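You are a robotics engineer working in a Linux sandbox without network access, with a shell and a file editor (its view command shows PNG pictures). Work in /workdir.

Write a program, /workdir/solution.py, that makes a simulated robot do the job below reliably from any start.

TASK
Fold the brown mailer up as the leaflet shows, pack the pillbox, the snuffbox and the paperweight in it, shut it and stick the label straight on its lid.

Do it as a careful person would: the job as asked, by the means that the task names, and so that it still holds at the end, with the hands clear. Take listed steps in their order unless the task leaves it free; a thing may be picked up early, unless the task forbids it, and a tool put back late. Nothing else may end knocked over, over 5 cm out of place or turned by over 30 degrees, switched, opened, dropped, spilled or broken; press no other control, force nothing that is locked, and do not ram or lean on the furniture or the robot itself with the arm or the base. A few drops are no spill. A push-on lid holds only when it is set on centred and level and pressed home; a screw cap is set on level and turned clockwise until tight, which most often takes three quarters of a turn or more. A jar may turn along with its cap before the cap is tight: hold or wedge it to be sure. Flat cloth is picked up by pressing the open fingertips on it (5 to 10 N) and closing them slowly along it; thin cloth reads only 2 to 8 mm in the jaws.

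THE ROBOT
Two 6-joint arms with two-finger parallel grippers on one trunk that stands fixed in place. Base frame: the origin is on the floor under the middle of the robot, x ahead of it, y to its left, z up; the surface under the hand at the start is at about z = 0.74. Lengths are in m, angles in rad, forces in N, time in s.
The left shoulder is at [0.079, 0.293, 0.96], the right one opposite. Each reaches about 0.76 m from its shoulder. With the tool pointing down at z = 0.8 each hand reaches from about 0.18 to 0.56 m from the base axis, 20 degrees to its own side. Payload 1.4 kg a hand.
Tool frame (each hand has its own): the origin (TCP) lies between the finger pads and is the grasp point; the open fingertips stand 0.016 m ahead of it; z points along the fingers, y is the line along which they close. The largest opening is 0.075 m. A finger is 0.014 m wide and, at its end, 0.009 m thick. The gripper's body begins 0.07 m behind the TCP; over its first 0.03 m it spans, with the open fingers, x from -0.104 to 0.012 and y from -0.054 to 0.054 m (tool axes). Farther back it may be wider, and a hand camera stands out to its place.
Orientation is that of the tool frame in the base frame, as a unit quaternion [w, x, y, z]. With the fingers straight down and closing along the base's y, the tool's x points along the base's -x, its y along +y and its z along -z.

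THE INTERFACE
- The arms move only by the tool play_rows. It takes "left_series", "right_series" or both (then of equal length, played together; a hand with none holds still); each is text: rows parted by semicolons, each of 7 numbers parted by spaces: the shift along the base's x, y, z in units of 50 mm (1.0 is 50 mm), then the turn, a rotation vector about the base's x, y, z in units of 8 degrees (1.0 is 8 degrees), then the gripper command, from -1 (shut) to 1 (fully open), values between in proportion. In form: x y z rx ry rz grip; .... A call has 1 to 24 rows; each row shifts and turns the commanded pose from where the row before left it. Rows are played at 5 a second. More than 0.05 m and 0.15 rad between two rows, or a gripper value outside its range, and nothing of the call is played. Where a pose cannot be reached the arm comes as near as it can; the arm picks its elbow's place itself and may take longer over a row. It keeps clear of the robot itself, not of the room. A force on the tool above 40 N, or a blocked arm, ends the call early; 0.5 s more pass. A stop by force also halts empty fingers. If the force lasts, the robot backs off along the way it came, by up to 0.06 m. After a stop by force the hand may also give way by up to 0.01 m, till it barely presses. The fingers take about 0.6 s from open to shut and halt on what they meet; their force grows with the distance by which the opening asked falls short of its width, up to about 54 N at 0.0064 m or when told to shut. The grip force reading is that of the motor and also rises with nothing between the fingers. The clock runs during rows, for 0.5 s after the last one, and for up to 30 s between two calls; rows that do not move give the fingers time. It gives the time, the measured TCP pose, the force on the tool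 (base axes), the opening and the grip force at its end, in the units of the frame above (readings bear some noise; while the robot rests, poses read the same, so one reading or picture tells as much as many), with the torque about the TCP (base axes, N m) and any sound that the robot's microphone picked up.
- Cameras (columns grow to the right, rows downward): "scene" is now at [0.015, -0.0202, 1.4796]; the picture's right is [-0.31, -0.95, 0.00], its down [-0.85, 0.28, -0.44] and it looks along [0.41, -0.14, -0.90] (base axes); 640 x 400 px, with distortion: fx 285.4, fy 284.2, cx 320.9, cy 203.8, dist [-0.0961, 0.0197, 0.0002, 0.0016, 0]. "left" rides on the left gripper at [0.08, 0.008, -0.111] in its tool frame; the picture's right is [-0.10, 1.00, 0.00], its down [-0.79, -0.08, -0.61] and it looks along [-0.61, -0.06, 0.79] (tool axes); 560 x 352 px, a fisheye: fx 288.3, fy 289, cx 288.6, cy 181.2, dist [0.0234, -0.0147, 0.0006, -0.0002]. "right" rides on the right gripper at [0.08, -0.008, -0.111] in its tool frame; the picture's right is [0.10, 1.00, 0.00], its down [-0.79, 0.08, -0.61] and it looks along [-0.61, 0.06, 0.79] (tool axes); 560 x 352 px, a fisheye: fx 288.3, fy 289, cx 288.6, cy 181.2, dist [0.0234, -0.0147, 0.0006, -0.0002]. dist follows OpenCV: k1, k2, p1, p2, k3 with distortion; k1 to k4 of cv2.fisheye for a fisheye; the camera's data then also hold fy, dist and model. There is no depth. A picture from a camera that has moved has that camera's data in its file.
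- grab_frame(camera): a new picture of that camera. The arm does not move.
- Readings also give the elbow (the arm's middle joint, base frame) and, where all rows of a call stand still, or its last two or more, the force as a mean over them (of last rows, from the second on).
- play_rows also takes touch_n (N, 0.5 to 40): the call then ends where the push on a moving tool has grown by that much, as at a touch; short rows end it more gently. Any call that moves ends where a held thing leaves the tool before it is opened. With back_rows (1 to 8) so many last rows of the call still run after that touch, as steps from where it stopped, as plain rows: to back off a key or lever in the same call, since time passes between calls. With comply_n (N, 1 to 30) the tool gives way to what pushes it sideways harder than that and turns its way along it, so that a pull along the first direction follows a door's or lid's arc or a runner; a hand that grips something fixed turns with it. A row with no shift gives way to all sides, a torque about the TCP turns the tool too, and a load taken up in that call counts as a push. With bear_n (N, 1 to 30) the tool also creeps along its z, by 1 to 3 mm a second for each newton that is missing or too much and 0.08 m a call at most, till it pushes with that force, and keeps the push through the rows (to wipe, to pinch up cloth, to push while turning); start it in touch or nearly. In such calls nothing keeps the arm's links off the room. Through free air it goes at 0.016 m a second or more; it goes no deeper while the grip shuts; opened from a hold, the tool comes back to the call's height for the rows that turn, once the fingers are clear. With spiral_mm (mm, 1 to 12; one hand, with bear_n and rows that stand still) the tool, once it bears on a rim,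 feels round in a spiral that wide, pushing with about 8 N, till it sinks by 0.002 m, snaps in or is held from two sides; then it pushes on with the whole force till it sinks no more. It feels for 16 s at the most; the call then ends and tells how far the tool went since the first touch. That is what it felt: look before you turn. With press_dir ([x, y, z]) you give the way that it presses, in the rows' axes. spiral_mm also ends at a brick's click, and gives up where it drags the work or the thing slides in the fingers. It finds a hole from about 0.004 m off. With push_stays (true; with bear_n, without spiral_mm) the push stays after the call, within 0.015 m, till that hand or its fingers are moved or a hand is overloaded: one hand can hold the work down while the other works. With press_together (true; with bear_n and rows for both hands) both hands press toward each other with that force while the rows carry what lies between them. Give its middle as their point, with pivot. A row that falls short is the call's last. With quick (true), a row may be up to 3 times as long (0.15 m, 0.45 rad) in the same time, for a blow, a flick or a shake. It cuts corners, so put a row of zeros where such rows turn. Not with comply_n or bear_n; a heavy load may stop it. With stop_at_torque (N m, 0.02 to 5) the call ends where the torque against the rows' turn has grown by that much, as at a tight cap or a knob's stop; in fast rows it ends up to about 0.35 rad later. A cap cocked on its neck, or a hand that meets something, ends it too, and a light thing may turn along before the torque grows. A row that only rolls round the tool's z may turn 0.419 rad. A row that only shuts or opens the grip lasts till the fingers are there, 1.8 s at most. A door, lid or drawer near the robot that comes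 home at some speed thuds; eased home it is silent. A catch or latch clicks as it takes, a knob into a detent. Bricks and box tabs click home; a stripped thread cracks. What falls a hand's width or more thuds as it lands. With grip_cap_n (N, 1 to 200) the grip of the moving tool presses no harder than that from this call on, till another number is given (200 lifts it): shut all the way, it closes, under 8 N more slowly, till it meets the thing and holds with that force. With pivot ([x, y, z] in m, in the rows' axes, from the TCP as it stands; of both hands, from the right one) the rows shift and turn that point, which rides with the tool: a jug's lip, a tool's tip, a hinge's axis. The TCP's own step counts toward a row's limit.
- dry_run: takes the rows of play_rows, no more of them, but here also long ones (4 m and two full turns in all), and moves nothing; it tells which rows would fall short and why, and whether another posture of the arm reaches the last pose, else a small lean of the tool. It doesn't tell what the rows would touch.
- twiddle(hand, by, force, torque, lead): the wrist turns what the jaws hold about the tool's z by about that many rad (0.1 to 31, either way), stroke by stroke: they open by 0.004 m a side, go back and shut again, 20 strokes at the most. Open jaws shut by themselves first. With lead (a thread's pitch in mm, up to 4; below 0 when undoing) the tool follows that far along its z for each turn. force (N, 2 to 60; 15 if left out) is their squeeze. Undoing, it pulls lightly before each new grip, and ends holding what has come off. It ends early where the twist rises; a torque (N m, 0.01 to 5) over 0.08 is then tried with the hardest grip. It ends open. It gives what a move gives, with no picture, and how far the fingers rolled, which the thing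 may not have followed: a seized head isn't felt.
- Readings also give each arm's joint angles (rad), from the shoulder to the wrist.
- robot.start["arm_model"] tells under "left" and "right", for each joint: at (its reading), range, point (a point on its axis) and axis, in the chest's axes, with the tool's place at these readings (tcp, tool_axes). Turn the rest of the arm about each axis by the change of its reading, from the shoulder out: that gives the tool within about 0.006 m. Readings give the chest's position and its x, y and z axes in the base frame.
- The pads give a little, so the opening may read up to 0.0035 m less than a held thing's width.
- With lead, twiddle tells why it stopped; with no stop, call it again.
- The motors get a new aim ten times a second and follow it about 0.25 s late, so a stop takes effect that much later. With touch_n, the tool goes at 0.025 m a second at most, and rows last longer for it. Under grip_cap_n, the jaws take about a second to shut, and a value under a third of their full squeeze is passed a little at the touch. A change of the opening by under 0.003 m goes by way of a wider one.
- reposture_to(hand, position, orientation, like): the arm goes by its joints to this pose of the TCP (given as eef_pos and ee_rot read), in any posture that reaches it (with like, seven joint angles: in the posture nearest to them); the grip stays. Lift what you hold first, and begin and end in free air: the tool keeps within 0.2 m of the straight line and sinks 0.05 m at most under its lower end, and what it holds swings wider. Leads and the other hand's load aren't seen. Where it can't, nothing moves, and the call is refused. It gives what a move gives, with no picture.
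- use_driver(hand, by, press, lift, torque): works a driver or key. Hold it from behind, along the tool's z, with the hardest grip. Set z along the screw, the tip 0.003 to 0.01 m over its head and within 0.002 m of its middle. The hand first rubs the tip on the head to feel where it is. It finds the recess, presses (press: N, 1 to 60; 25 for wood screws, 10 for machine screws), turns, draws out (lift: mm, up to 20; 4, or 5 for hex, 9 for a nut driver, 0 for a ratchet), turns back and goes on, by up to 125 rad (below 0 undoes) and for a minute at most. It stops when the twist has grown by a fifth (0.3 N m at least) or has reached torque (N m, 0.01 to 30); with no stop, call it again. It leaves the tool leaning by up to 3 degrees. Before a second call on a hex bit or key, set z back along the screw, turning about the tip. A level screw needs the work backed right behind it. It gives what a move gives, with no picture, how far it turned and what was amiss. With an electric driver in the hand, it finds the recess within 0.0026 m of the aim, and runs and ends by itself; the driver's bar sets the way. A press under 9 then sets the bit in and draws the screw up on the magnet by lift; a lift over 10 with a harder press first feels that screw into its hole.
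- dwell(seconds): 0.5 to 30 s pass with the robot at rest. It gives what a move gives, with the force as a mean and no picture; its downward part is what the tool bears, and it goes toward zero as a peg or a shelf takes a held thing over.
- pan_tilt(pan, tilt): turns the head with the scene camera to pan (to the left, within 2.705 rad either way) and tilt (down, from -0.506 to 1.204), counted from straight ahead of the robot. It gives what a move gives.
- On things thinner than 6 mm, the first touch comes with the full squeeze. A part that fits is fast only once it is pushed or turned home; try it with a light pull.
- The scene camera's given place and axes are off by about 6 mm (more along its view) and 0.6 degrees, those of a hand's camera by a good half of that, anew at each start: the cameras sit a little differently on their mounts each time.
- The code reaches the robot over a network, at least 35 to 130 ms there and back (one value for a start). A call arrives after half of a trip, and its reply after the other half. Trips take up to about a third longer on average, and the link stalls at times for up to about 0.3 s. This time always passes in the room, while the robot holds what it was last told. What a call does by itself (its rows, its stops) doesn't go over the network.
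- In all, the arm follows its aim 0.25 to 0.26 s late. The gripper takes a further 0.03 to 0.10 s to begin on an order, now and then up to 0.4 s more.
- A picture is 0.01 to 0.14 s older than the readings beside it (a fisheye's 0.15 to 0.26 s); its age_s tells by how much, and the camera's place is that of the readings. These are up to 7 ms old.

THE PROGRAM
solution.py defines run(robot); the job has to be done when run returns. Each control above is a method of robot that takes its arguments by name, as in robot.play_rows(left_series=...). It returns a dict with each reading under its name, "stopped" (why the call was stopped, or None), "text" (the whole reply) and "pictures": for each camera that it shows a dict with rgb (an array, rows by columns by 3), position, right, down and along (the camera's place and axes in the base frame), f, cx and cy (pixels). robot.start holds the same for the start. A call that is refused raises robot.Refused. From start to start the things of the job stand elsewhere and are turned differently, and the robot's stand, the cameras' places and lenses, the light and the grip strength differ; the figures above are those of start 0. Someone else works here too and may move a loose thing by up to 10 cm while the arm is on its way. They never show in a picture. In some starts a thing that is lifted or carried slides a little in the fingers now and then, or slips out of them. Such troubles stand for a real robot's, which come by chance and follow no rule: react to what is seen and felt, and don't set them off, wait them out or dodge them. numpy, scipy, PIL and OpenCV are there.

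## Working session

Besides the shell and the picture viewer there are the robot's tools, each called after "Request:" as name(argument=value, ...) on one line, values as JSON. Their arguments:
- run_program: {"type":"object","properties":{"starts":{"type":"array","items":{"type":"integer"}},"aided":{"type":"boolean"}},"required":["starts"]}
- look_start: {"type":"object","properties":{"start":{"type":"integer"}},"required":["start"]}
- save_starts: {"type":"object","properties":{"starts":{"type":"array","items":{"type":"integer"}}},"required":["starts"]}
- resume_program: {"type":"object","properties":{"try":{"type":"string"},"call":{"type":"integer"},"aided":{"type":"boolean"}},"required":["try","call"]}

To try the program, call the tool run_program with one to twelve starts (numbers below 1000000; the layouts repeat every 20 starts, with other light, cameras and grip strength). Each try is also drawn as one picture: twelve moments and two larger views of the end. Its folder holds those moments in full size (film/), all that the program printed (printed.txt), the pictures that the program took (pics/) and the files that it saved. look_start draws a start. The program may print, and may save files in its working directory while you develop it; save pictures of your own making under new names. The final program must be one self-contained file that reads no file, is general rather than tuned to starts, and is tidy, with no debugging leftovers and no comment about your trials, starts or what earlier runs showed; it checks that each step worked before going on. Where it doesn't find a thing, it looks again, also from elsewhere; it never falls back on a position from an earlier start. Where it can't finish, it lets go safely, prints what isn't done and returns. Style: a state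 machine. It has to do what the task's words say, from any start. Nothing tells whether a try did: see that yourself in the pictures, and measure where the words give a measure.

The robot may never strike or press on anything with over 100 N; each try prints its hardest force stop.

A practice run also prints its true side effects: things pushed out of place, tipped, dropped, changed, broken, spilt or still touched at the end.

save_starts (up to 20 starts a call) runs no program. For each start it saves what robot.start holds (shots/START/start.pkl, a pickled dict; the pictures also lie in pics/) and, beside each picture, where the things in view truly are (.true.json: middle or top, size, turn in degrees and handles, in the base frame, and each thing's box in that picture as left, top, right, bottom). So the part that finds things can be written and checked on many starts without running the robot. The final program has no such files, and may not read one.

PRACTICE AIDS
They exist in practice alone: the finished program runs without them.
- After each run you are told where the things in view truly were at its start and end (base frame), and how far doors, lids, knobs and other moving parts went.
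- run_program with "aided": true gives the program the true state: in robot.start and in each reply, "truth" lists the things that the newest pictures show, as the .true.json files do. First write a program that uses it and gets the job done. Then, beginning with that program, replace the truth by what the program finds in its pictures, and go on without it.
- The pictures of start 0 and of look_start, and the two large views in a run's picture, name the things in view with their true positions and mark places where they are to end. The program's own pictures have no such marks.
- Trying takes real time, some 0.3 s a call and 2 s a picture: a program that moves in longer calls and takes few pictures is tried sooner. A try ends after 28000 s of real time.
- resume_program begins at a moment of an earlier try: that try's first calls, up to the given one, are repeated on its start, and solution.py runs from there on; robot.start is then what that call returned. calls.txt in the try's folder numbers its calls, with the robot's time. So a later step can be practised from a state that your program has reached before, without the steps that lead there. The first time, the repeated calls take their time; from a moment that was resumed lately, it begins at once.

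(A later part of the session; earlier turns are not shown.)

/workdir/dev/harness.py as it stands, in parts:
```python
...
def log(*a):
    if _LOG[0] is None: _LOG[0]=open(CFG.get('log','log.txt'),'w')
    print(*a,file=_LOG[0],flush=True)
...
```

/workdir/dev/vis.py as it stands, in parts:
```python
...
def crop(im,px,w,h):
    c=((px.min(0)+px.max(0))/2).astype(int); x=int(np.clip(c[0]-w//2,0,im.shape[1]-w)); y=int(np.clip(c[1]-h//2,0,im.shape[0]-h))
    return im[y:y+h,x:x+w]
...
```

```bash
cd /workdir && awk '/ 549 lower_lid/{f=1} f' runs/103_start232/log.txt | grep -v "look:\|watch:\|fly:\|FELT" | sed -E 's/ +/ /g; s/\[ /[/g; s/[LR][FB]?[eotiw]=-?[0-9]+ //g' | head -60 | cut -c1-170; ls runs/103_start181 runs/103_start181/pics | head -60
```

```text
 549 lower_lid:17 r[-32 16 69] d[18 -11 25] g34/0 | F=91 B=91 lid=76 tuck=100 | (402.3 -8.2 0.3)
 550 close_lid:13 l[70 81 61] d[2 2 1] g0/45 | F=91 B=91 lid=76 tuck=100 | (402.0 -7.7 0.6)
 GLANCE (396.0 -0.6 -3.0) -> (396.4 -4.5 -0.0) true (402.0 -7.9 0.6)
 GLANCE (396.4 -4.5 -0.0) -> (396.3 -4.6 0.1) true (402.0 -7.9 0.6)
 559 close_lid:17 r[-48 23 59] d[0 -11 -1] g47/0 | F=90 B=91 lid=93 tuck=87 | (402.9 -7.8 0.6)
 561 leave_lid:3 r[-44 14 183] d[-4 -2 2] g75/0 | F=90 B=91 lid=93 tuck=87 | (402.9 -7.6 0.6)
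 SEEN q355 4.0s F=90 B=90 lid=92 tuck=84 (397.6 -3.6 0.3) err(-5 4 -0.3) 
 GAPE 0
== shut_lid from call 545 t=1139 real=1784: F=90 B=90 lid=93 tuck=87 | (402.9 -7.5 0.6)
 567 press_lid:4 r[-55 10 58] d[5 -5 -1] g49/0 | F=90 B=90 lid=93 tuck=87 | (402.9 -7.5 0.6)
 568 press_lid:5 r[-44 6 45] d[8 -1 4] g27/3 | F=91 B=90 lid=93 tuck=87 | (403.0 -7.5 0.6)
 570 press_lid:7 r[-47 9 46] d[-1 -4 2] g48/1 | F=91 B=90 lid=93 tuck=87 | (403.0 -7.5 0.6)
 571 leave_lid:3 r[-48 5 184] d[-1 0 1] g74/0 | F=91 B=90 lid=93 tuck=87 | (403.0 -7.5 0.6)
 SEEN q352 4.0s F=90 B=89 lid=92 tuck=84 (397.9 -4.2 0.3) err(-5 3 -0.3) 
 GAPE -1
== shut_lid from call 566 t=1172 real=1824: F=91 B=90 lid=93 tuck=87 | (403.0 -7.5 0.6)
 577 slide_box:14 l[-3 111 100] d[3 4 3] g0/40 r[2 115 100] d[-2 0 3] g0/42 | F=91 B=90 lid=93 tuck=87 | (403.0 -7.5 0.6)
 579 slide_box:15 l[-43 109 91] d[1 -1 2] g0/41 r[76 101 91] d[0 -1 2] g0/42 | F=91 B=90 lid=93 tuck=87 | (423.3 -5.4 29.6)
 SEEN q364 4.1s F=91 B=89 lid=93 tuck=83 (418.4 -1.4 29.4) err(-5 4 -0.2) 
 GAPE -1
== turn_box from call 576 t=1192 real=1851: F=91 B=90 lid=93 tuck=86 | (423.3 -5.4 29.6)
 ONLID (2.8 -2.2 -1.1)
== check_parcel from call 584 t=1199 real=1855: F=91 B=90 lid=93 tuck=86 | (423.3 -5.5 29.7)
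LABEL AT [5. -29. 56.] -1 3 Hold(roll=90, slant=30, pitch=55)
spent {'play_rows': (408, 1198), 'pan_tilt': (3, 4), 'grab_frame': (147, 274), 'dwell': (20, 167), 'reposture_to': (4, 7), 'dry_run': (3, 3)}
repeats {'clear the table': 3, 'slide the mailer into place': 3, 'roll in the right wall': 4, 'rolls': 2, 'roll in the left wall': 3, 'shut the lid': 7, 'turn the box for
runs/103_start181:
calls.txt
film
film.png
log.txt
pics
printed.txt
snap_0105_survey.pkl
snap_0113_survey.pkl
snap_0128_survey.pkl
snap_0140_survey.pkl
snap_0148_survey.pkl
snap_0166_survey.pkl
snap_0179_survey.pkl
snap_0196_survey.pkl
snap_0213_survey.pkl
snap_0227_survey.pkl
snap_0239_survey.pkl
snap_0251_survey.pkl
snap_0275_survey.pkl
snap_0287_survey.pkl
snap_0299_survey.pkl
snap_0319_survey.pkl
snap_0337_survey.pkl
snap_0355_survey.pkl
snap_0377_survey.pkl
snap_0389_survey.pkl
snap_0403_survey.pkl
snap_0412_survey.pkl
snap_0426_survey.pkl
snap_0439_survey.pkl
snap_0449_glance.pkl
snap_0454_glance.pkl
snap_0462_survey.pkl
snap_0472_survey.pkl
snap_0480_survey.pkl
snap_0512_survey.pkl
snap_0524_survey.pkl
solution.py

runs/103_start181/pics:
000_left.json
000_left.png
000_right.json
000_right.png
000_scene.json
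000_scene.png
003_scene.json
003_scene.png
007_left.json
007_left.png
010_left.json
010_left.png
014_left.json
014_left.png
017_left.json
017_left.png
021_left.json
021_left.png
024_left.json
```

```bash
cd /workdir && cat dev/replay.py; cat dev/harness.py; cat dev/x1.py; grep -n "def fit_label" -A45 src/i_find.py
```

```text
# python3 dev/replay.py RUN START [clicks...] : perception of a clean run, replayed on its pictures
import glob,pickle,sys,json
from PIL import Image
exec(''.join(open(p).read() for p in sorted(glob.glob('/workdir/src/*.py'))+['/workdir/dev/harness.py']))
CFG['log']='/tmp/log_p.txt'; CFG['snap']=False
class Over(BaseException): pass
class Replay:
    Refused=KeyboardInterrupt
    def __init__(s,run,n,clicks):
        s.start=pickle.load(open('/workdir/shots/%d/start.pkl'%n,'rb')); s.files=sorted(f for f in glob.glob('/workdir/runs/%s/pics/*.png'%run) if '/000_' not in f); s.k=0; s.clicks=clicks; s.n=0
    def dry_run(s,**k): return {'text':'ok'}
    def grab_frame(s,camera):
        if s.k>=len(s.files) or camera not in s.files[s.k].split('/')[-1]: print('flow differs at',s.files[s.k:s.k+1],camera); raise Over
        f=s.files[s.k]; s.k+=1; d=json.load(open(f[:-3]+'json')); d['rgb']=np.array(Image.open(f).convert('RGB')); s.n=int(f.split('/')[-1].split('_')[0]); return {'pictures':{camera:d}}
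    def play_rows(s,**k):
        r=dict(s.rig.reply); r['stopped']=None; nxt=int(s.files[min(s.k,len(s.files)-1)].split('/')[-1].split('_')[0]); r['text']='click' if nxt in s.clicks else ''
        for h in HANDS:
            q=s.rig.row[h].joints; T=s.rig.arms[h].read_pose(q)*TIP.inverse(); x,y,z,w=Rotation.from_matrix(T.R).as_quat()
            r[h+'_eef_pos']=T.p; r[h+'_ee_rot']=[w,x,y,z]; r[h+'_joint angles']=np.insert(q,2,0); r[h+'_finger_gap']=s.rig.row[h].gap
        return r
    def dwell(s,**k): return s.rig.reply
    def pan_tilt(s,**k): return s.rig.reply
def replay(run,n,clicks=(),until=9999):
    global holds,fit_mailer
    holds=lambda *a:True
    f=Replay(run,n,clicks); job=Job(f); rig=f.rig=job.rig
    def fit_mailer(views,before,expected,fixed):
        m,q=_fit_mailer(views,before,expected,fixed); print('   ',f.n,'q%d'%q,fmt_angles({n:v for n,v in m.angles.items() if abs(v)>3 and n not in fixed}),fmt_pose(m.pose)); return m,q
    state=job.find_blank
    try:
        while state and f.n<until:
            k=f.k; name=state.__name__; state=state()
            if f.k>k and name in('calibrate',):
                for h,a in rig.arms.items():
                    if a.sightings: print(h,len(a.sightings),'res',a.calibrate().round(2),'mount',(a.given_mount.step_to(a.mount)*([1000]*3+[57.3]*3)).round(1),'err',(a.errors[:12]*([1000]*3+[57.3]*9)).round(1))
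            elif f.k>k: print(name,end=' ')
    except Over: pass
    return job,f
if __name__=='__main__': replay(sys.argv[1],int(sys.argv[2]),[int(a) for a in sys.argv[3:]])


# ---- DEV HARNESS
import pickle, os, time, traceback, inspect, sys, types
np.set_printoptions(linewidth=200, suppress=True, precision=1)
TRUE_NAME={'front':'front wall','back':'back wall','lid':'lid','tuck':'tuck flap'}
CENTRE={'front':(-78.9,0),'back':(78.9,0),'lid':(156.2,0),'tuck':(230.2,0)}
for _h in HANDS:
    for _a,_b,_c in (('front ear','front ear',(-77.7,117.3)),('back ear','back ear',(77.7,117.3)),('wing','lid wing',(157,106.8)),('outer','outer wall',(0,126)),('top','wall top',(0,156.8)),('inner','inner wall',(0,187))):
        TRUE_NAME[_h+' '+_a]=_h+' '+_b; CENTRE[_h+' '+_a]=(_c[0],_c[1]*SIDE[_h])
CFG=dict(truth=True,stop=None,resume=None,snap=True)
_LOG=[None]
def log(*a):
    if _LOG[0] is None: _LOG[0]=open(CFG.get('log','log.txt'),'w')
    print(*a,file=_LOG[0],flush=True)
SPENT,CALLS=Counter(),Counter()
class Spy:
    def __init__(s, robot, n=0):
        s.r=robot; s.start=robot.start; s.Refused=robot.Refused; s.n=n; s.truth={}; s.now={}; s.clock=0; s.take(robot.start)
    def take(s,r):
        s.clock=r.get('clock',s.clock)
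        if r.get('truth'):
            s.now={t['name'].replace('brown mailer ',''):t for t in r['truth']}
            for k in ('brown mailer','label feeder','label','pillbox','snuffbox','paperweight'):
                if k in s.now and k in s.truth and k!='label':
                    d=np.linalg.norm(np.subtract(s.now[k]['centre'],s.truth[k]['centre']))
                    if d>0.02: log('   MOVED',k,'%d mm'%(d*1000),s.now[k]['centre'],s.now[k]['yaw'],s.now[k]['tilt'],'call',s.n)
            s.truth.update(s.now)
    def __getattr__(s, name):
        def call(**k):
            s.n+=1
            t0=time.time(); r=getattr(s.r,name)(**k); SPENT[name]+=time.time()-t0; CALLS[name]+=1
            if name!='dry_run': s.take(r)
            if name in('play_rows','dwell'):
                ex=[l for l in r['text'].split('\n') if l and not l.startswith(('left_','right_','clock','chest','head','left joints','right joints','stops so far'))]
                if ex or r['stopped']: log('   [call %d]'%s.n,r['stopped'],ex)
            return r
        return call
def _mkpose(p,R): return Pose(p,R)
_m=types.ModuleType('devmod'); _m._mkpose=_mkpose; _mkpose.__module__='devmod'; sys.modules['devmod']=_m
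Pose.__reduce__=lambda s:(_mkpose,(s.p,s.R))
def short(n): return ''.join({'right':'R','left':'L','outer':'o','inner':'i','top':'t','front':'F','back':'B','ear':'e','wing':'w'}.get(w,w) for w in n.split())
def fmt_angles(a,hide=()): return ' '.join('%s=%d'%(short(n),round(v)) for n,v in a.items() if abs(v)>=1 and n not in hide)
def true_angles(T): return {n:T[k]['now'] for n,k in TRUE_NAME.items() if k in T}
def true_mailer(T,now=None):
    now=now or T; A=true_angles(T); P=Mailer(Pose(),A).panel_poses()
    pairs=[(P[n].apply(np.r_[CENTRE[n],1.4]*MM),now[k]['centre']) for n,k in TRUE_NAME.items() if k in now and ('wing' not in n and n not in('lid','tuck') and 'ear' not in n or abs(A.get('back',0))<1)]
    if 'brown mailer' in now: pairs+=[(np.zeros(3),now['brown mailer']['centre'])]*2
    if len(pairs)<3: return None
    a,b=(np.array(x)[:,:2] for x in zip(*pairs)); a0,b0=a-a.mean(0),b-b.mean(0)
    yaw=np.degrees(np.arctan2((a0[:,0]*b0[:,1]-a0[:,1]*b0[:,0]).sum(),(a0*b0).sum()))
    if np.sqrt((a0**2).sum())<0.1 and 'brown mailer' in now: yaw=now['brown mailer']['yaw']+90
    return Mailer(Pose.level(*(b.mean(0)-about(EZ,yaw)[:2,:2]@a.mean(0)),yaw),A)
def fmt_pose(p): return '(%.1f %.1f %.1f)'%(p.p[0]*1000,p.p[1]*1000,p.yaw)
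def status(rig,hide=()):
    s=rig.robot; m=true_mailer(s.truth,s.now)
    return fmt_angles(true_angles(s.truth),hide)+(' | '+fmt_pose(m.pose)+(' t%d'%s.now['brown mailer']['tilt'] if s.now.get('brown mailer',{}).get('tilt') else '') if m else '')
def pack_view(v): return dict(rgb=v.rgb,focal=v.focal,centre=v.centre,dist=v.dist,fisheye=v.fisheye,pose=(v.pose.p,v.pose.R),name=v.name)
def unpack_view(d): return View(dict(rgb=d['rgb'],f=d['focal'][0],fy=d['focal'][1],cx=d['centre'][0]+.5,cy=d['centre'][1]+.5,dist=d['dist'],model='fisheye' if d['fisheye'] else ''),Pose(*d['pose']),d['name'])
JOB=[None]
def snap(rig,views,tag,**kw):
    if CFG['snap']:
        pickle.dump(dict(views=[pack_view(v) for v in views],truth=rig.robot.truth,now=rig.robot.now,off=getattr(JOB[0],'off',Pose()),
        hands={h:(rig.tip(h).p,rig.tip(h).R,rig.opening(h),rig.joints(h)) for h in HANDS},**kw),open('snap_%04d_%s.pkl'%(rig.robot.n,tag),'wb'))
def unsnap(path):
    d=pickle.load(open(path,'rb'))
    if 'views' in d: d['views']=[unpack_view(v) for v in d['views']]
    else: d['views']=[unpack_view(d)]
    return d
def watch_plays(job):
    rig=job.rig; orig=rig.play
    def play(rows,*a,**k):
        ok=orig(rows,*a,**k); f=sys._getframe(1)
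        while f.f_code.co_name in('move','grip','stroke','play','approach'): f=f.f_back
        box=job.mailer.pose if job.mailer else Pose()
        log('  %3d %s:%d'%(rig.robot.n,f.f_code.co_name,f.f_lineno-f.f_code.co_firstlineno),'' if ok else 'STOP',
            *['%s%s d%s g%d/%d'%(h[0],Side(box,h).local(rig.tip(h).p).round().astype(int),(Side(box,h).local(rig.aimed(h).p)-Side(box,h).local(rig.tip(h).p)).round().astype(int),rig.opening(h)*1000,rig.reply.get(h+'_grip_force',0)) for h in rows],'|',status(rig,HIDE[0]))
        return ok
    rig.play=play
HIDE=[()]
_fit_mailer=fit_mailer
def fit_mailer(views,before,expected,fixed):
    t0=time.process_time(); m,q=_fit_mailer(views,before,expected,fixed); job=JOB[0]
    if job:
        s=job.rig.robot; t=true_mailer(s.truth,s.now); bad=''
        if t:
            e=t.pose.step_to(m.pose); bad='err(%.0f %.0f %.1f) '%(e[0]*1000,e[1]*1000,np.degrees(e[5]))
            bad+=' '.join('%s %d/%d'%(short(n),m[n],t[n]) for n in NAMES[1:] if TRUE_NAME[n] in s.now and abs(m[n]-t[n])>(3.5 if n in('front','back','lid') else 7) and n not in fixed and n.split()[-1] not in('top','inner'))
        log('  SEEN q%d %.1fs'%(q,time.process_time()-t0),fmt_angles({n:v for n,v in m.angles.items() if abs(v)>4 and n not in fixed}),fmt_pose(m.pose),bad)
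        snap(job.rig,views,'survey',before=(before.pose,before.angles),expected=expected,fixed=fixed)
    return m,q
class LogEyes(Eyes):
    def err(s,name,P,turn=0):
        t=s.rig.robot.truth.get(name)
        return name+' '+('None' if P is None else fmt_pose(P)+(' err %s %d'%(((P.p[:2]-t['centre'][:2])/MM).round(),wrap(P.yaw-t['yaw']-turn,180)) if t else ''))
    def find_blank(s,attempt):
        b=Eyes.find_blank(s,attempt); t=true_mailer(s.rig.robot.truth,s.rig.robot.now); log('  BLANK',b and fmt_pose(b),t and fmt_pose(t.pose)); return b
    def find_things(s):
        r=Eyes.find_things(s); log('  THINGS',*[s.err(n,P) for n,P in r.items()]); return r
    def look_closely(s,name,spot,grasp):
        r=Eyes.look_closely(s,name,spot,grasp); log('  CLOSE',s.err(name,r),grasp); return r
    def find_label(s):
        r=Eyes.find_label(s); log('  LABEL',s.err('label',r,90)); return r
    def look_at_label(s,label):
        r=Eyes.look_at_label(s,label); log('  LABEL',s.err('label',r,90)); return r
    def label_slip(s,hold):
        r=Eyes.label_slip(s,hold); log('  SLIP',r and fmt_pose(r),hold); return r
    def survey(s,*a):
        r=Eyes.survey(s,*a)
        if is_shut(r,22): log('  GAPE',round(180-r['lid']-r['back']))
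        return r
    def glance(s,mailer,expected,fixed):
        V=[]; lk=s.rig.look; s.rig.look=lambda *a,**k:V.append(lk(*a,**k)) or V[-1]
        r=Eyes.glance(s,mailer,expected,fixed); del s.rig.look; t=true_mailer(s.rig.robot.truth,s.rig.robot.now)
        log('  GLANCE',fmt_pose(mailer.pose),'->',r and fmt_pose(r),'true',t and fmt_pose(t.pose)); snap(s.rig,V,'glance',before=(mailer.pose,mailer.angles),expected=expected(r or mailer.pose),fixed=fixed); return r
    def label_on_lid(s,box):
        r=Eyes.label_on_lid(s,box); log('  ONLID',r and fmt_pose(r)); return r
_feel=feel_lid
def feel_lid(rig,side):
    r=_feel(rig,side)
    if JOB[0]: log('  FELT',np.round(r).astype(int))
    return r
_run=run
def run(robot):
    t0=time.time(); job=JOB[0]=Job(Spy(robot)); rig=job.rig; job.eyes=LogEyes(rig); watch_plays(job); state=job.find_blank
    lg=globals()['let_go']
    def let_go_logged(r): log('LET GO',traceback.format_exc()[-420:]); lg(r)
    globals()['let_go']=let_go_logged
    try:
        while state and state.__name__!=CFG['stop']:
            last=rig.robot.n
            if len(job.locked)==2: HIDE[0]=[n for n in PANELS if 'ear' in n or n.split()[-1] in STRIP]
            nxt=job.step(state)
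            if rig.robot.n!=last: log('== %s from call %d t=%d real=%d:'%(state.__name__,last,rig.robot.clock,time.time()-t0),status(rig))
            if state.__name__ in CFG: CFG[state.__name__](job)
            state=nxt
        if 'after' in CFG: CFG['after'](job)
    except Failure as e: print('FAILURE',state.__name__,e); log('FAILURE',e)
    except Exception: print(traceback.format_exc()[-400:]); log(traceback.format_exc())
    print('end t=%d cpu=%d'%(rig.robot.clock,time.process_time()),status(rig,HIDE[0]))
    log('spent',{k:(CALLS[k],round(v)) for k,v in SPENT.items()})
    log('repeats',{k:v for k,v in job.attempts.items() if v>1})

def after(job):
    rig=job.rig
    if 'label' in rig.robot.truth:
        t=rig.robot.truth['label']; b=true_mailer(rig.robot.truth,rig.robot.now).pose
        log('LABEL AT',(b.local(t['centre'])/MM).round(),round(wrap(t['yaw']+90-b.yaw)),t['tilt'],job.hold)
CFG.update(after=after)
75:def fit_label(view, label):
76-    """The label's pose, set right within its own plane by its bright edges, and the share of them that shows."""
77-    half = np.array([LABEL_LENGTH, LABEL_WIDTH, 0]) / 2
78-    outward = np.repeat([EX, -EX, EY, -EY], [9, 9, 13, 13], axis=0)
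79-    along = np.concatenate([np.linspace(-0.85, 0.85, count) for count in (9, 9, 13, 13)])
80-    points = half * (outward + along[:, None] * np.cross(EZ, outward))
81-    J = np.c_[outward[:, :2], np.cross(points, outward)[:, 2], np.ones(len(points))]
82-    for reach in (8, 5, 3):
83-        offsets = np.arange(-reach - 2, reach + 2.1, 0.25)
84-        spots = label.apply((points[:, None] + offsets[:, None] * outward[:, None]) * MM)
85-        light = view.sample(view.light, view.project(spots), np.nan)
86-        drop = np.nan_to_num(light[:, :-16] - light[:, 16:]) * (light[:, :-16] > 430)
87-        top = (drop - 0.8 * drop.max(axis=1, keepdims=True)).clip(0) + 1e-9
88-        miss, clear, step = top @ offsets[8:-8] / top.sum(axis=1), drop.max(axis=1) > 90, np.zeros(4)
89-        for width in (reach, 2, 1):
90-            robust = J.T * clear / (1 + ((miss - J @ step) / width) ** 2)
91-            step = np.linalg.solve(robust @ J + np.diag([0.01, 0.01, 10, 3]), robust @ miss)
92-        label = label * Pose((step[0] * MM, step[1] * MM, 0), turn(step[2] * EZ))
93-    return label, np.mean(clear & (np.abs(miss - J @ step) < 1.5))
94-
95-
96-def find_label(view, around, reach, z=LABEL_Z):
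97-    """The pose of a label that lies level at this height, and how fully it shows (0 to 1)."""
98-    cell = 0.002
99-    grid = level_grid(around, reach, cell, z)
100-    white = (view.light > 450) & (np.abs(view.red) < 0.04) & (np.abs(view.yellow) < 0.06)
101-    white = cv2.morphologyEx(view.sample(white, view.project(grid)), cv2.MORPH_CLOSE, np.ones((5, 5)))
102-    filled, row, column, yaw = best_match(white, cell, (0.033, 0.021), (0.042, 0.030), range(-80, 81, 8))
103-    label, edged = fit_label(view, Pose.level(*grid[row, column, :2], yaw, z))
104-    return label, min(filled + 0.1, edged)
```

```bash
cd /workdir && ls runs/103_start181/pics | grep "^49"; python3 - <<'E'
from PIL import Image
import glob
a=Image.open(glob.glob('runs/103_start181/pics/492_scene.png')[0]).convert('RGB'); b=Image.open(glob.glob('runs/103_start181/pics/493_left.png')[0]).convert('RGB')
a=a.crop((270,140,400,240)).resize((780,600),Image.BICUBIC); b=b.resize((954,600))
m=Image.new('RGB',(1734,600)); m.paste(a,(0,0)); m.paste(b,(780,0)); m.save('/tmp/m.png')
E
```

```text
491_scene.json
491_scene.png
493_left.json
493_left.png
498_scene.json
498_scene.pngTraceback (most recent call last):
  File "<stdin>", line 3, in <module>
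IndexError: list index out of range
```

View /tmp/m.png

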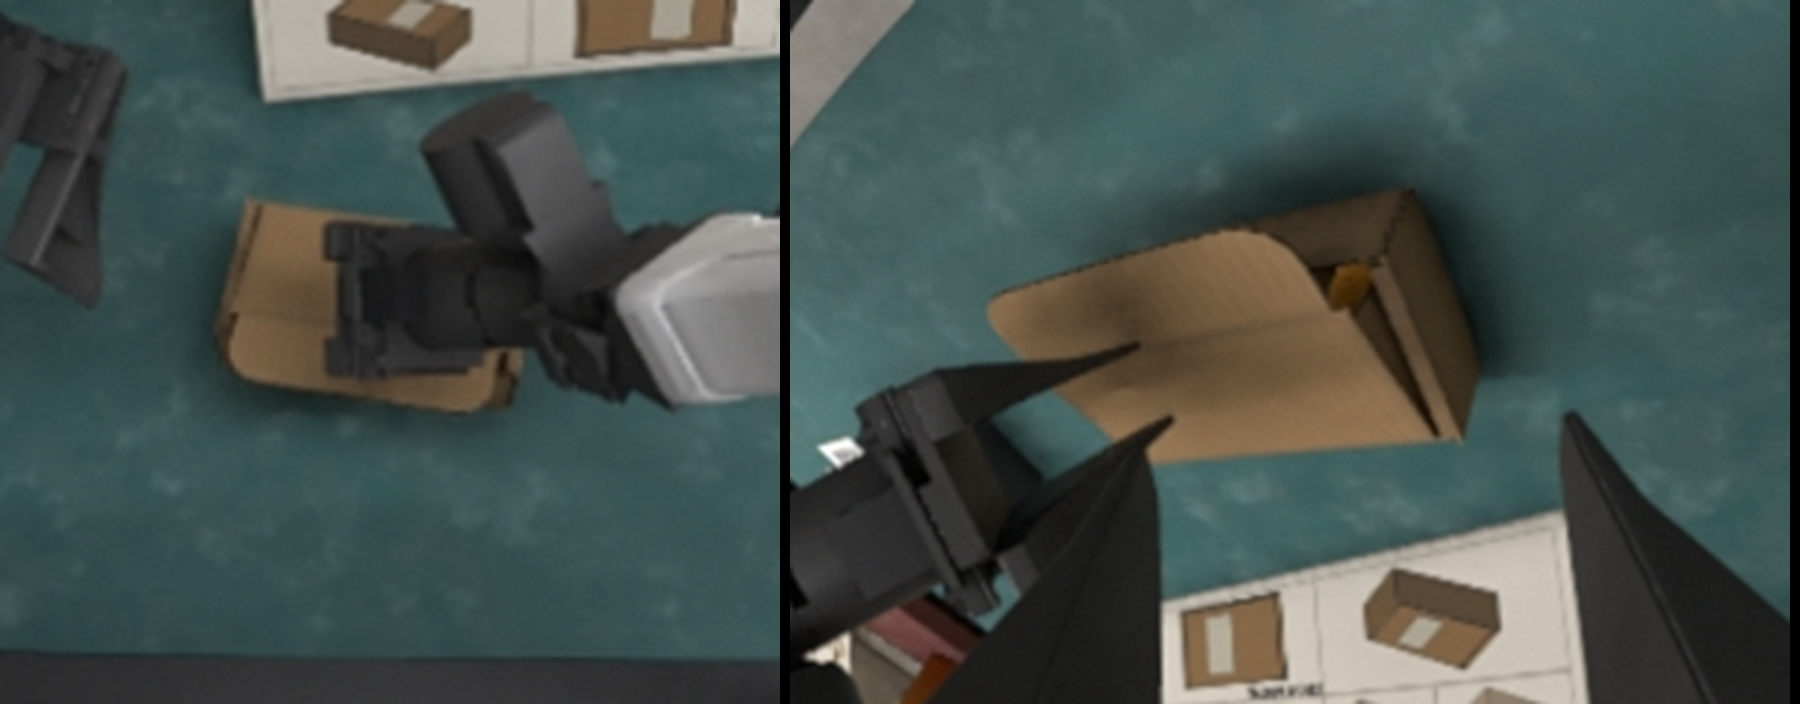

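```bash
cd /workdir && ls runs/103_start181/pics | grep png | tail -12; python3 - <<'E'
from PIL import Image
import glob
fs=sorted(glob.glob('runs/103_start181/pics/*.png'))
i=[k for k,f in enumerate(fs) if f.endswith('left.png') and fs[k-1].endswith('scene.png') and not (k+1<len(fs) and fs[k+1].endswith('right.png'))][-1]
print(fs[i-1],fs[i])
a=Image.open(fs[i-1]).convert('RGB'); b=Image.open(fs[i]).convert('RGB')
a=a.crop((270,140,400,240)).resize((780,600),Image.BICUBIC); b=b.resize((954,600))
m=Image.new('RGB',(1734,600)); m.paste(a,(0,0)); m.paste(b,(780,0)); m.save('/tmp/m2.png')
E
```

```text
516_scene.png
518_left.png
519_right.png
523_right.png
531_scene.png
532_left.png
548_scene.png
550_left.png
551_right.png
560_scene.png
562_left.png
563_right.png
runs/103_start181/pics/531_scene.png runs/103_start181/pics/532_left.png
```

View /tmp/m2.png

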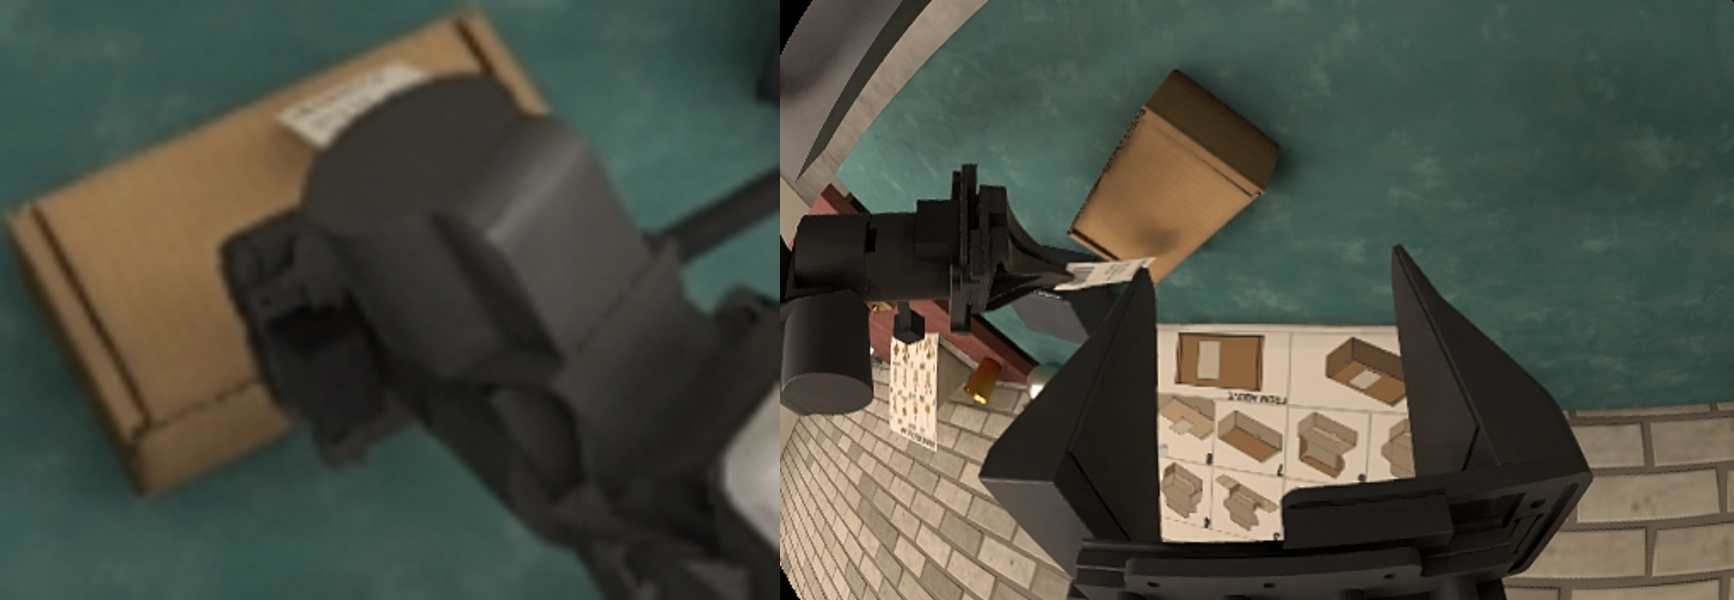

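```bash
cd /workdir && python3 - <<'E'
import glob,re
for d in sorted(glob.glob('runs/10[1-3]_*')):
    try: L=open(d+'/log.txt').read().split('\n')
    except: continue
    L=[re.sub(r' +',' ',l).replace('[ ','[') for l in L]
    i=next((k for k,l in enumerate(L) if 'wedge_tuck:14' in l),None)
    if i is None: continue
    out=[]; last=None
    for l in L[i:]:
        if l.startswith('== shut_lid'): break
        if re.search('wedge_tuck:|lower_lid|close_lid:17|leave_lid',l) and l!=last:
            g=re.search(r' g(\d+)',l).group(1); t=re.search(r'tuck=(-?\d+)',l); li=re.search(r'lid=(-?\d+)',l.split('|')[1]); F=re.search(r'F=(\d+)',l).group(1)
            out.append('g%s l%s t%s%s'%(g,li and li.group(1),t and t.group(1),' F'+F if F!='89' else ''))
            last=l
    print(d[5:].replace('start',''),' | '.join(out))
E
```

```text
101_1007 g34 l10 t122 | g35 l36 t120 | g35 l60 t118 | g34 l66 t112 F88 | g47 l91 t88 F82 | g74 l91 t88 F82
101_1019 g35 l7 t126 | g35 l34 t127 | g35 l57 t125 | g35 l66 t120 | g47 l91 t88 F83 | g74 l91 t88 F83
101_182 g35 l4 t129 | g35 l32 t132 | g35 l54 t132 | g35 l68 t129 | g48 l91 t88 F88 | g75 l91 t88 F88
101_185 g35 l6 t126 | g35 l32 t131 | g35 l56 t131 | g35 l67 t124 | g47 l91 t88 F88 | g75 l91 t88 F88
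101_186 g32 l17 t122 | g35 l33 t122 | g35 l58 t120 | g34 l66 t112 F88 | g47 l91 t88 F83 | g75 l91 t88 F83
101_189 g32 l6 t131 | g35 l26 t134 | g35 l48 t134 | g35 l68 t129 | g48 l91 t88 | g75 l91 t88
101_190 g35 l32 tNone F88 | g34 l65 tNone F88 | g48 l75 t-71 F88 | g74 l52 t-42 F88
101_194 g32 l6 t125 | g33 l30 t132 | g34 l54 t129 | g35 l69 t122 F84 | g47 l91 t88 F84 | g75 l91 t88 F84
101_196 g32 l6 t129 F88 | g38 l29 t132 F88 | g33 l54 t135 F88 | g34 l68 t126 F88 | g47 l91 t88 F87 | g75 l91 t88 F87
101_197 g35 l6 t128 F88 | g35 l32 t132 F88 | g35 l55 t131 F88 | g35 l67 t125 F88 | g48 l91 t88 F86 | g75 l91 t88 F86
101_198 g35 l6 t128 | g35 l30 t135 | g35 l53 t135 | g35 l64 t134 F88 | g48 l91 t88 F88 | g74 l91 t88 F88
102_129 g45 l-6 t117 | g75 l-1 t65
102_141 g35 l6 t126 F90 | g35 l32 t131 F90 | g35 l56 t131 F90 | g34 l67 t126 F90 | g48 l91 t88 F88 | g75 l91 t88 F88
102_149 g25 l5 t142 F90 | g35 l18 t133 F90 | g36 l43 t132 F90 | g35 l68 t129 F90 | g47 l91 t88 F88 | g75 l91 t88 F88
102_169 g49 l-3 t92 | g74 l2 t50
102_172 g35 l6 t127 | g26 l22 t151 | g33 l37 t142 | g35 l50 t138 | g36 l52 t137 | g49 l61 t120 | g75 l36 t82
102_189 g0 l-4 t136 | g35 l-4 t136 | g35 l12 t137 | g35 l36 t137 | g35 l52 t137 | g36 l54 t136 | g35 l62 t138 | g47 l91 t89 F85 | g74 l75 t98 F85
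102_190 g34 l55 t53 | g34 l64 t50 | g34 l85 t61 F91 | g48 l87 t37 F91 | g74 l55 t36 F91
102_196 g32 l6 t128 | g34 l32 t132 | g32 l54 t133 | g34 l68 t122 | g48 l91 t88 F86 | g75 l91 t88 F86
102_197 g33 l6 t129 | g35 l29 t135 | g35 l51 t135 | g35 l67 t124 | g47 l91 t88 F87 | g75 l91 t88 F87
102_206 g32 l6 t128 | g33 l30 t132 | g35 l56 t129 | g34 l68 t124 | g47 l91 t88 F86 | g74 l91 t88 F86
102_214 g34 l-2 t46 | g35 l13 t45 | g35 l36 t48 | g35 l54 t45 | g36 l55 t44 | g37 l56 t42 | g34 l48 t48 | g74 l25 t43
103_129 g33 l5 t133 | g35 l26 t136 | g35 l50 t136 | g35 l64 t133 | g46 l91 t88 | g74 l91 t88
103_149 g35 l6 t126 | g35 l32 t131 | g35 l55 t130 | g35 l68 t126 | g47 l91 t88 | g74 l91 t88
103_169 g35 l6 t126 | g35 l32 t131 | g35 l52 t130 | g34 l66 t122 | g47 l91 t88 F86 | g74 l91 t88 F86
103_172 g33 l5 t135 | g39 l14 t132 | g35 l37 t137 | g35 l52 t138 | g35 l55 t137 | g34 l64 t138 | g48 l91 t88 F83 | g74 l73 t97 F83
103_181 g35 l5 t132 F90 | g34 l28 t134 F90 | g34 l52 t134 F90 | g34 l66 t133 F90 | g47 l91 t88 | g74 l91 t88
103_189 g35 l5 t130 | g35 l28 t135 | g35 l50 t134 | g35 l68 t129 | g47 l91 t89 | g75 l91 t88
103_194 g35 l6 t130 | g35 l27 t131 | g35 l52 t130 | g35 l67 t124 | g48 l91 t88 F87 | g74 l91 t88 F87
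103_196 g37 l3 t131 | g35 l26 t135 | g35 l49 t135 | g34 l64 t133 | g48 l91 t88 | g75 l91 t88
103_206 g37 l3 t132 | g35 l25 t137 | g35 l48 t137 | g35 l63 t136 | g47 l91 t89 | g74 l89 t90
103_214 g35 l6 t127 | g35 l30 t130 | g35 l55 t129 | g34 l68 t124 | g47 l91 t88 F85 | g74 l91 t88 F85
103_221 g35 l6 t131 | g35 l29 t133 | g35 l52 t133 | g35 l67 t126 F90 | g48 l91 t88 F88 | g75 l91 t88 F88
103_232 g33 l6 t133 | g35 l25 t135 | g35 l49 t135 | g35 l64 t134 | g47 l91 t88 | g75 l90 t90
```

```bash
cd /workdir && sed -n 1,400p src/b_rig.py | grep -n "def move" -A42 | head -120; grep -n "def approach" -A14 src/b_rig.py; grep -n "def line" -A32 src/b_rig.py; grep -n "class Side" -A50 src/*.py | cut -d- -f3- | head -70
```

```text
246:    def move(self, hand, legs, speed=0.08, spin=35.0, **options):
247-        return self.play({hand: self.line(hand, legs, speed, spin)}, **options)
248-
249-    def grip(self, hand, gap, **options):
250-        return self.play({hand: [self.row[hand]._replace(gap=gap)]}, **options)
251-
252-    def look(self, camera, steady=False):
253-        """A view from a camera's true pose; `steady` lets a hand come to rest first."""
254-        if steady:
255-            self.grip(camera, self.row[camera].gap)
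256-        picture = self.robot.grab_frame(camera=camera)['pictures'][camera]
257-        given = picture_pose(picture)
258-        if camera == 'scene':
259-            return View(picture, given * self.scene_error, camera)
260-        arm = self.arms[camera]
261-        q = arm.solve(given * arm.given_mount.inverse(), self.joints(camera), true=False, margin=-0.1)[0]
262-        view = View(picture, arm.true_pose(q) * arm.mount, camera)
263-        view.joints = q
264-        return view
141:    def approach(self, hand, above, gap, legs, speed=0.08):
142-        """Swing the hand to a pose and go on from there along straight legs."""
143-        rows = self.swing(hand, above, gap)
144-        return self.play({hand: rows + self.line(hand, legs, speed, after=rows[-1])})
145-
146-    def steps(self, hand, rows):
147-        """The joint commands for the rows, and the steps of the tool pose and gripper commands that give them."""
148-        arm, commands, steps = self.arms[hand], [], []
149-        for row in rows:
150-            tip, points, axes = arm.chain(row.joints)
151-            self.heading[hand] = np.clip(self.heading[hand] + (row.joints - self.row[hand].joints) / 0.003, -1, 1)
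152-            lead = np.c_[np.cross(axes, tip.p - points), axes] @ row.push / JOINT_STIFFNESS
153-            command = row.joints + lead / max(1.0, np.abs(lead).max() / MOST_LEAD) + self.heading[hand] * JOINT_DRAG
154-            command = np.clip(command, arm.limits[:, 0] + 0.012, arm.limits[:, 1] - 0.012)
155-            here, there = (arm.read_pose(q) * TIP.inverse() for q in (self.command[hand], command))
71:    def line(self, hand, legs, speed=0.08, spin=35.0, after=None, least=1):
72-        """Rows along straight legs, each a Pose or a Leg."""
73-        arm, last, rows = self.arms[hand], after or self.row[hand], []
74-        here = arm.true_pose(last.joints)
75-        for leg in legs:
76-            goal, gap, push = leg if isinstance(leg, Leg) else Leg(leg)
77-            goal = goal or here
78-            gap = last.gap if gap is None else gap
79-            push = last.push if push is None else np.asarray(push, float)
80-            step, q = here.step_to(goal), last.joints
81-            seconds = max(np.linalg.norm(step[:3]) / speed, np.degrees(np.linalg.norm(step[3:])) / spin,
82-                          np.linalg.norm(push[:3] - last.push[:3]) / 20)
83-            count = max(least, int(np.ceil(seconds / ROW_TIME - 1e-6)))
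84-            for share in np.arange(1, count + 1) / count:
85-                q, miss = arm.solve(here.nudged(step * share), q)
86-                if miss > 0.002:
87-                    raise OutOfReach(f'the {hand} hand cannot reach {goal.p.round(3)}')
88-                rows.append(Row(q, last.gap + (gap - last.gap) * share, last.push + (push - last.push) * share))
89-            here, last = goal, rows[-1]
90-        return rows
91-
92-    def together(self, legs, speed=0.08):
93-        """Rows for {hand: legs} in which the hands end each leg at the same time."""
94-        rows = {hand: [self.row[hand]] for hand in legs}
95-        for pair in zip(*legs.values()):
96-            count = max(len(self.line(hand, [leg], speed, after=rows[hand][-1])) for hand, leg in zip(legs, pair))
97-            for hand, leg in zip(legs, pair):
98-                rows[hand] += self.line(hand, [leg], speed, after=rows[hand][-1], least=count)
99-        return {hand: rows[hand][1:] for hand in legs}
100-
101-    def turn_joints(self, hand, goal, gap, before):
102-        """Rows that take the hand to the goal by turning all joints evenly."""
103-        arm, first = self.arms[hand], before.joints
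src/e_moves.py:5:class Side:
    """The mailer's frame as one hand sees it, in mm: u towards the lid, w out to that hand's side, z up.

    An attitude is (yaw, lean along u, lean along w), in degrees; yaw 90 has the hand's camera outwards.
    A fourth angle, if given, pitches the hand so placed towards the lid.
    """

    def __init__(self, box, hand):
        self.box, self.hand, self.sign = box, hand, SIDE[hand]

    def pose(self, point, att):
        yaw, ahead, out, pitch = (*att, 0)[:4]
        axes = attitude(-self.sign * yaw, np.hypot(ahead, out), np.degrees(np.arctan2(self.sign * out, ahead)))
        return self.box * Pose(np.multiply(point, (MM, self.sign * MM, MM)), about(EY, pitch) @ axes)

    def vector(self, parts):
        return self.box.R @ np.multiply(parts, (1, self.sign, 1))

    def wrench(self, push, lever=(0, 0, 0)):
        """Force and torque at the tip point for a push that acts `lever` away from it."""
        return np.r_[self.vector(push), np.cross(self.vector(lever) * MM, self.vector(push))]

    def leg(self, point, att, push=(0, 0, 0), gap=None):
        return Leg(self.pose(point, att), None if gap is None else gap * MM, self.wrench(push))

    def reach(self, att, direction):
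        """How far the shut, rounded fingertips stand out from the tip point in this direction."""
        x, y, z = self.pose((0, 0, 0), att).R.T @ self.vector(direction)
        return 2 * abs(x) + 4.5 * abs(y) + 3 * (1 - z)

    def local(self, point):
        return self.box.local(point) * (1, self.sign, 1) / MM


def tilted(yaw, lean):
    """The attitude of a hand that leans towards its camera, so that its two fingertips stay level."""
    return yaw, -lean * cosd(yaw), lean * sind(yaw)


def hold_down(rig, side, point, att, force, gap=0, above=(0, 0, 70), near=(0, 0, 12)):
    """Press down with the fingertips, less hard if the arm cannot. `above` and `near` are stops on the way in."""
    point, push = np.array(point, float), -force * EZ if np.isscalar(force) else force
    rows = rig.swing(side.hand, side.pose(point + above, att), gap * MM)
    rows += rig.line(side.hand, [side.leg(point + near, att)], after=rows[-1])
    for share in (1, 0.8, 0.65):
        legs = [side.leg(point, att), side.leg(point, att, share * push)]
        if rig.play({side.hand: rows + rig.line(side.hand, legs, 0.04, after=rows[-1] if rows else None)}):
            return
        if np.linalg.norm(side.local(rig.tip(side.hand).p) - point) > 20:
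            break
        rows = []
```

```bash
cd /workdir && python3 - <<'E'
import glob,re
from collections import defaultdict
R=defaultdict(list)
for d in sorted(glob.glob('runs/10[1-3]_*')+glob.glob('runs/09[56]_*')):
    try: L=open(d+'/log.txt').read().split('\n')
    except: continue
    for k,l in enumerate(L):
        if 'GAPE' in l and 'SEEN' in L[k-1] and L[k+1].startswith('=='):
            s=L[k-1]; t=L[k+1]
            g=lambda n,x:int(re.search(' '+n+r'=(-?\d+)',x).group(1))
            R[(g('F',t),g('B',t),g('B',t)+g('lid',t))].append((g('F',s),g('B',s),int(l.split()[1])))
for k in sorted(R):
    from collections import Counter
    print(k,dict(Counter(R[k])))
E
```

```text
(82, 83, 168) {(83, 82, 13): 1}
(82, 91, 182) {(86, 91, 0): 1}
(83, 83, 168) {(83, 82, 13): 1}
(83, 84, 169) {(83, 83, 11): 1}
(83, 84, 175) {(83, 84, 4): 1}
(83, 84, 182) {(83, 83, -1): 1}
(83, 87, 183) {(84, 86, -1): 1}
(83, 91, 164) {(87, 91, 15): 1}
(83, 91, 182) {(87, 91, -1): 1, (87, 91, 0): 1}
(84, 91, 182) {(87, 91, -1): 1, (88, 91, -1): 1}
(85, 91, 166) {(85, 92, 13): 1}
(85, 91, 182) {(87, 91, -1): 3, (87, 91, 0): 1, (88, 91, -1): 1}
(86, 91, 150) {(85, 91, 0): 1}
(86, 91, 180) {(88, 91, -1): 1}
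(86, 91, 182) {(87, 91, -1): 1, (88, 91, 0): 2, (88, 92, 0): 1}
(87, 91, 180) {(88, 91, -1): 1}
(87, 91, 182) {(88, 91, 0): 2, (88, 91, -1): 1}
(88, 86, 168) {(88, 86, 13): 1}
(88, 91, 176) {(87, 91, 3): 1}
(88, 91, 182) {(88, 91, -1): 2, (88, 91, 0): 6, (88, 90, 0): 1, (87, 91, 0): 1}
(89, 90, 183) {(89, 90, 0): 1, (89, 90, -1): 1}
(89, 91, 170) {(88, 91, 9): 1}
(89, 91, 171) {(86, 91, 9): 1, (85, 91, 8): 1}
(89, 91, 172) {(88, 91, 7): 1}
(89, 91, 178) {(87, 91, 1): 1}
(89, 91, 180) {(88, 91, -1): 1}
(89, 91, 181) {(88, 91, -1): 2, (88, 91, 0): 2}
(89, 91, 182) {(89, 91, 0): 10, (88, 91, -1): 26, (89, 90, 0): 3, (88, 91, 0): 39, (88, 92, 0): 2, (88, 91, -2): 2, (89, 91, -1): 7, (88, 91, 1): 1, (89, 90, -1): 1, (88, 90, -1): 2, (89, 91, -2): 1, (88, 92, 1): 1, (87, 91, 0): 1, (87, 91, -1): 1}
(89, 91, 183) {(88, 91, 0): 14, (89, 91, -1): 2, (89, 90, 0): 3, (89, 91, 0): 4, (88, 90, -1): 1, (88, 91, -1): 3, (89, 90, -1): 1}
(90, 89, 182) {(88, 89, -1): 1, (89, 89, -1): 1}
(90, 90, 182) {(89, 90, 0): 5, (89, 90, -1): 1, (88, 90, 0): 1, (90, 90, -1): 2, (88, 90, -1): 1}
(90, 90, 183) {(90, 90, 0): 1}
(90, 91, 150) {(88, 91, 0): 1}
(90, 91, 183) {(89, 90, -1): 3, (88, 91, 0): 5, (88, 91, -1): 1, (89, 91, 0): 1, (89, 90, 0): 6, (88, 90, 0): 1, (88, 90, -1): 2, (89, 91, -1): 1}
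(91, 83, 168) {(88, 83, 13): 1, (88, 83, 12): 6}
(91, 83, 169) {(88, 83, 12): 2, (88, 83, 11): 1}
(91, 89, 182) {(90, 89, 0): 1, (91, 89, -1): 1}
(91, 90, 183) {(89, 89, 0): 1, (90, 89, 0): 1, (90, 89, -1): 1, (91, 89, -1): 1}
(91, 91, 148) {(88, 91, -1): 1}
```

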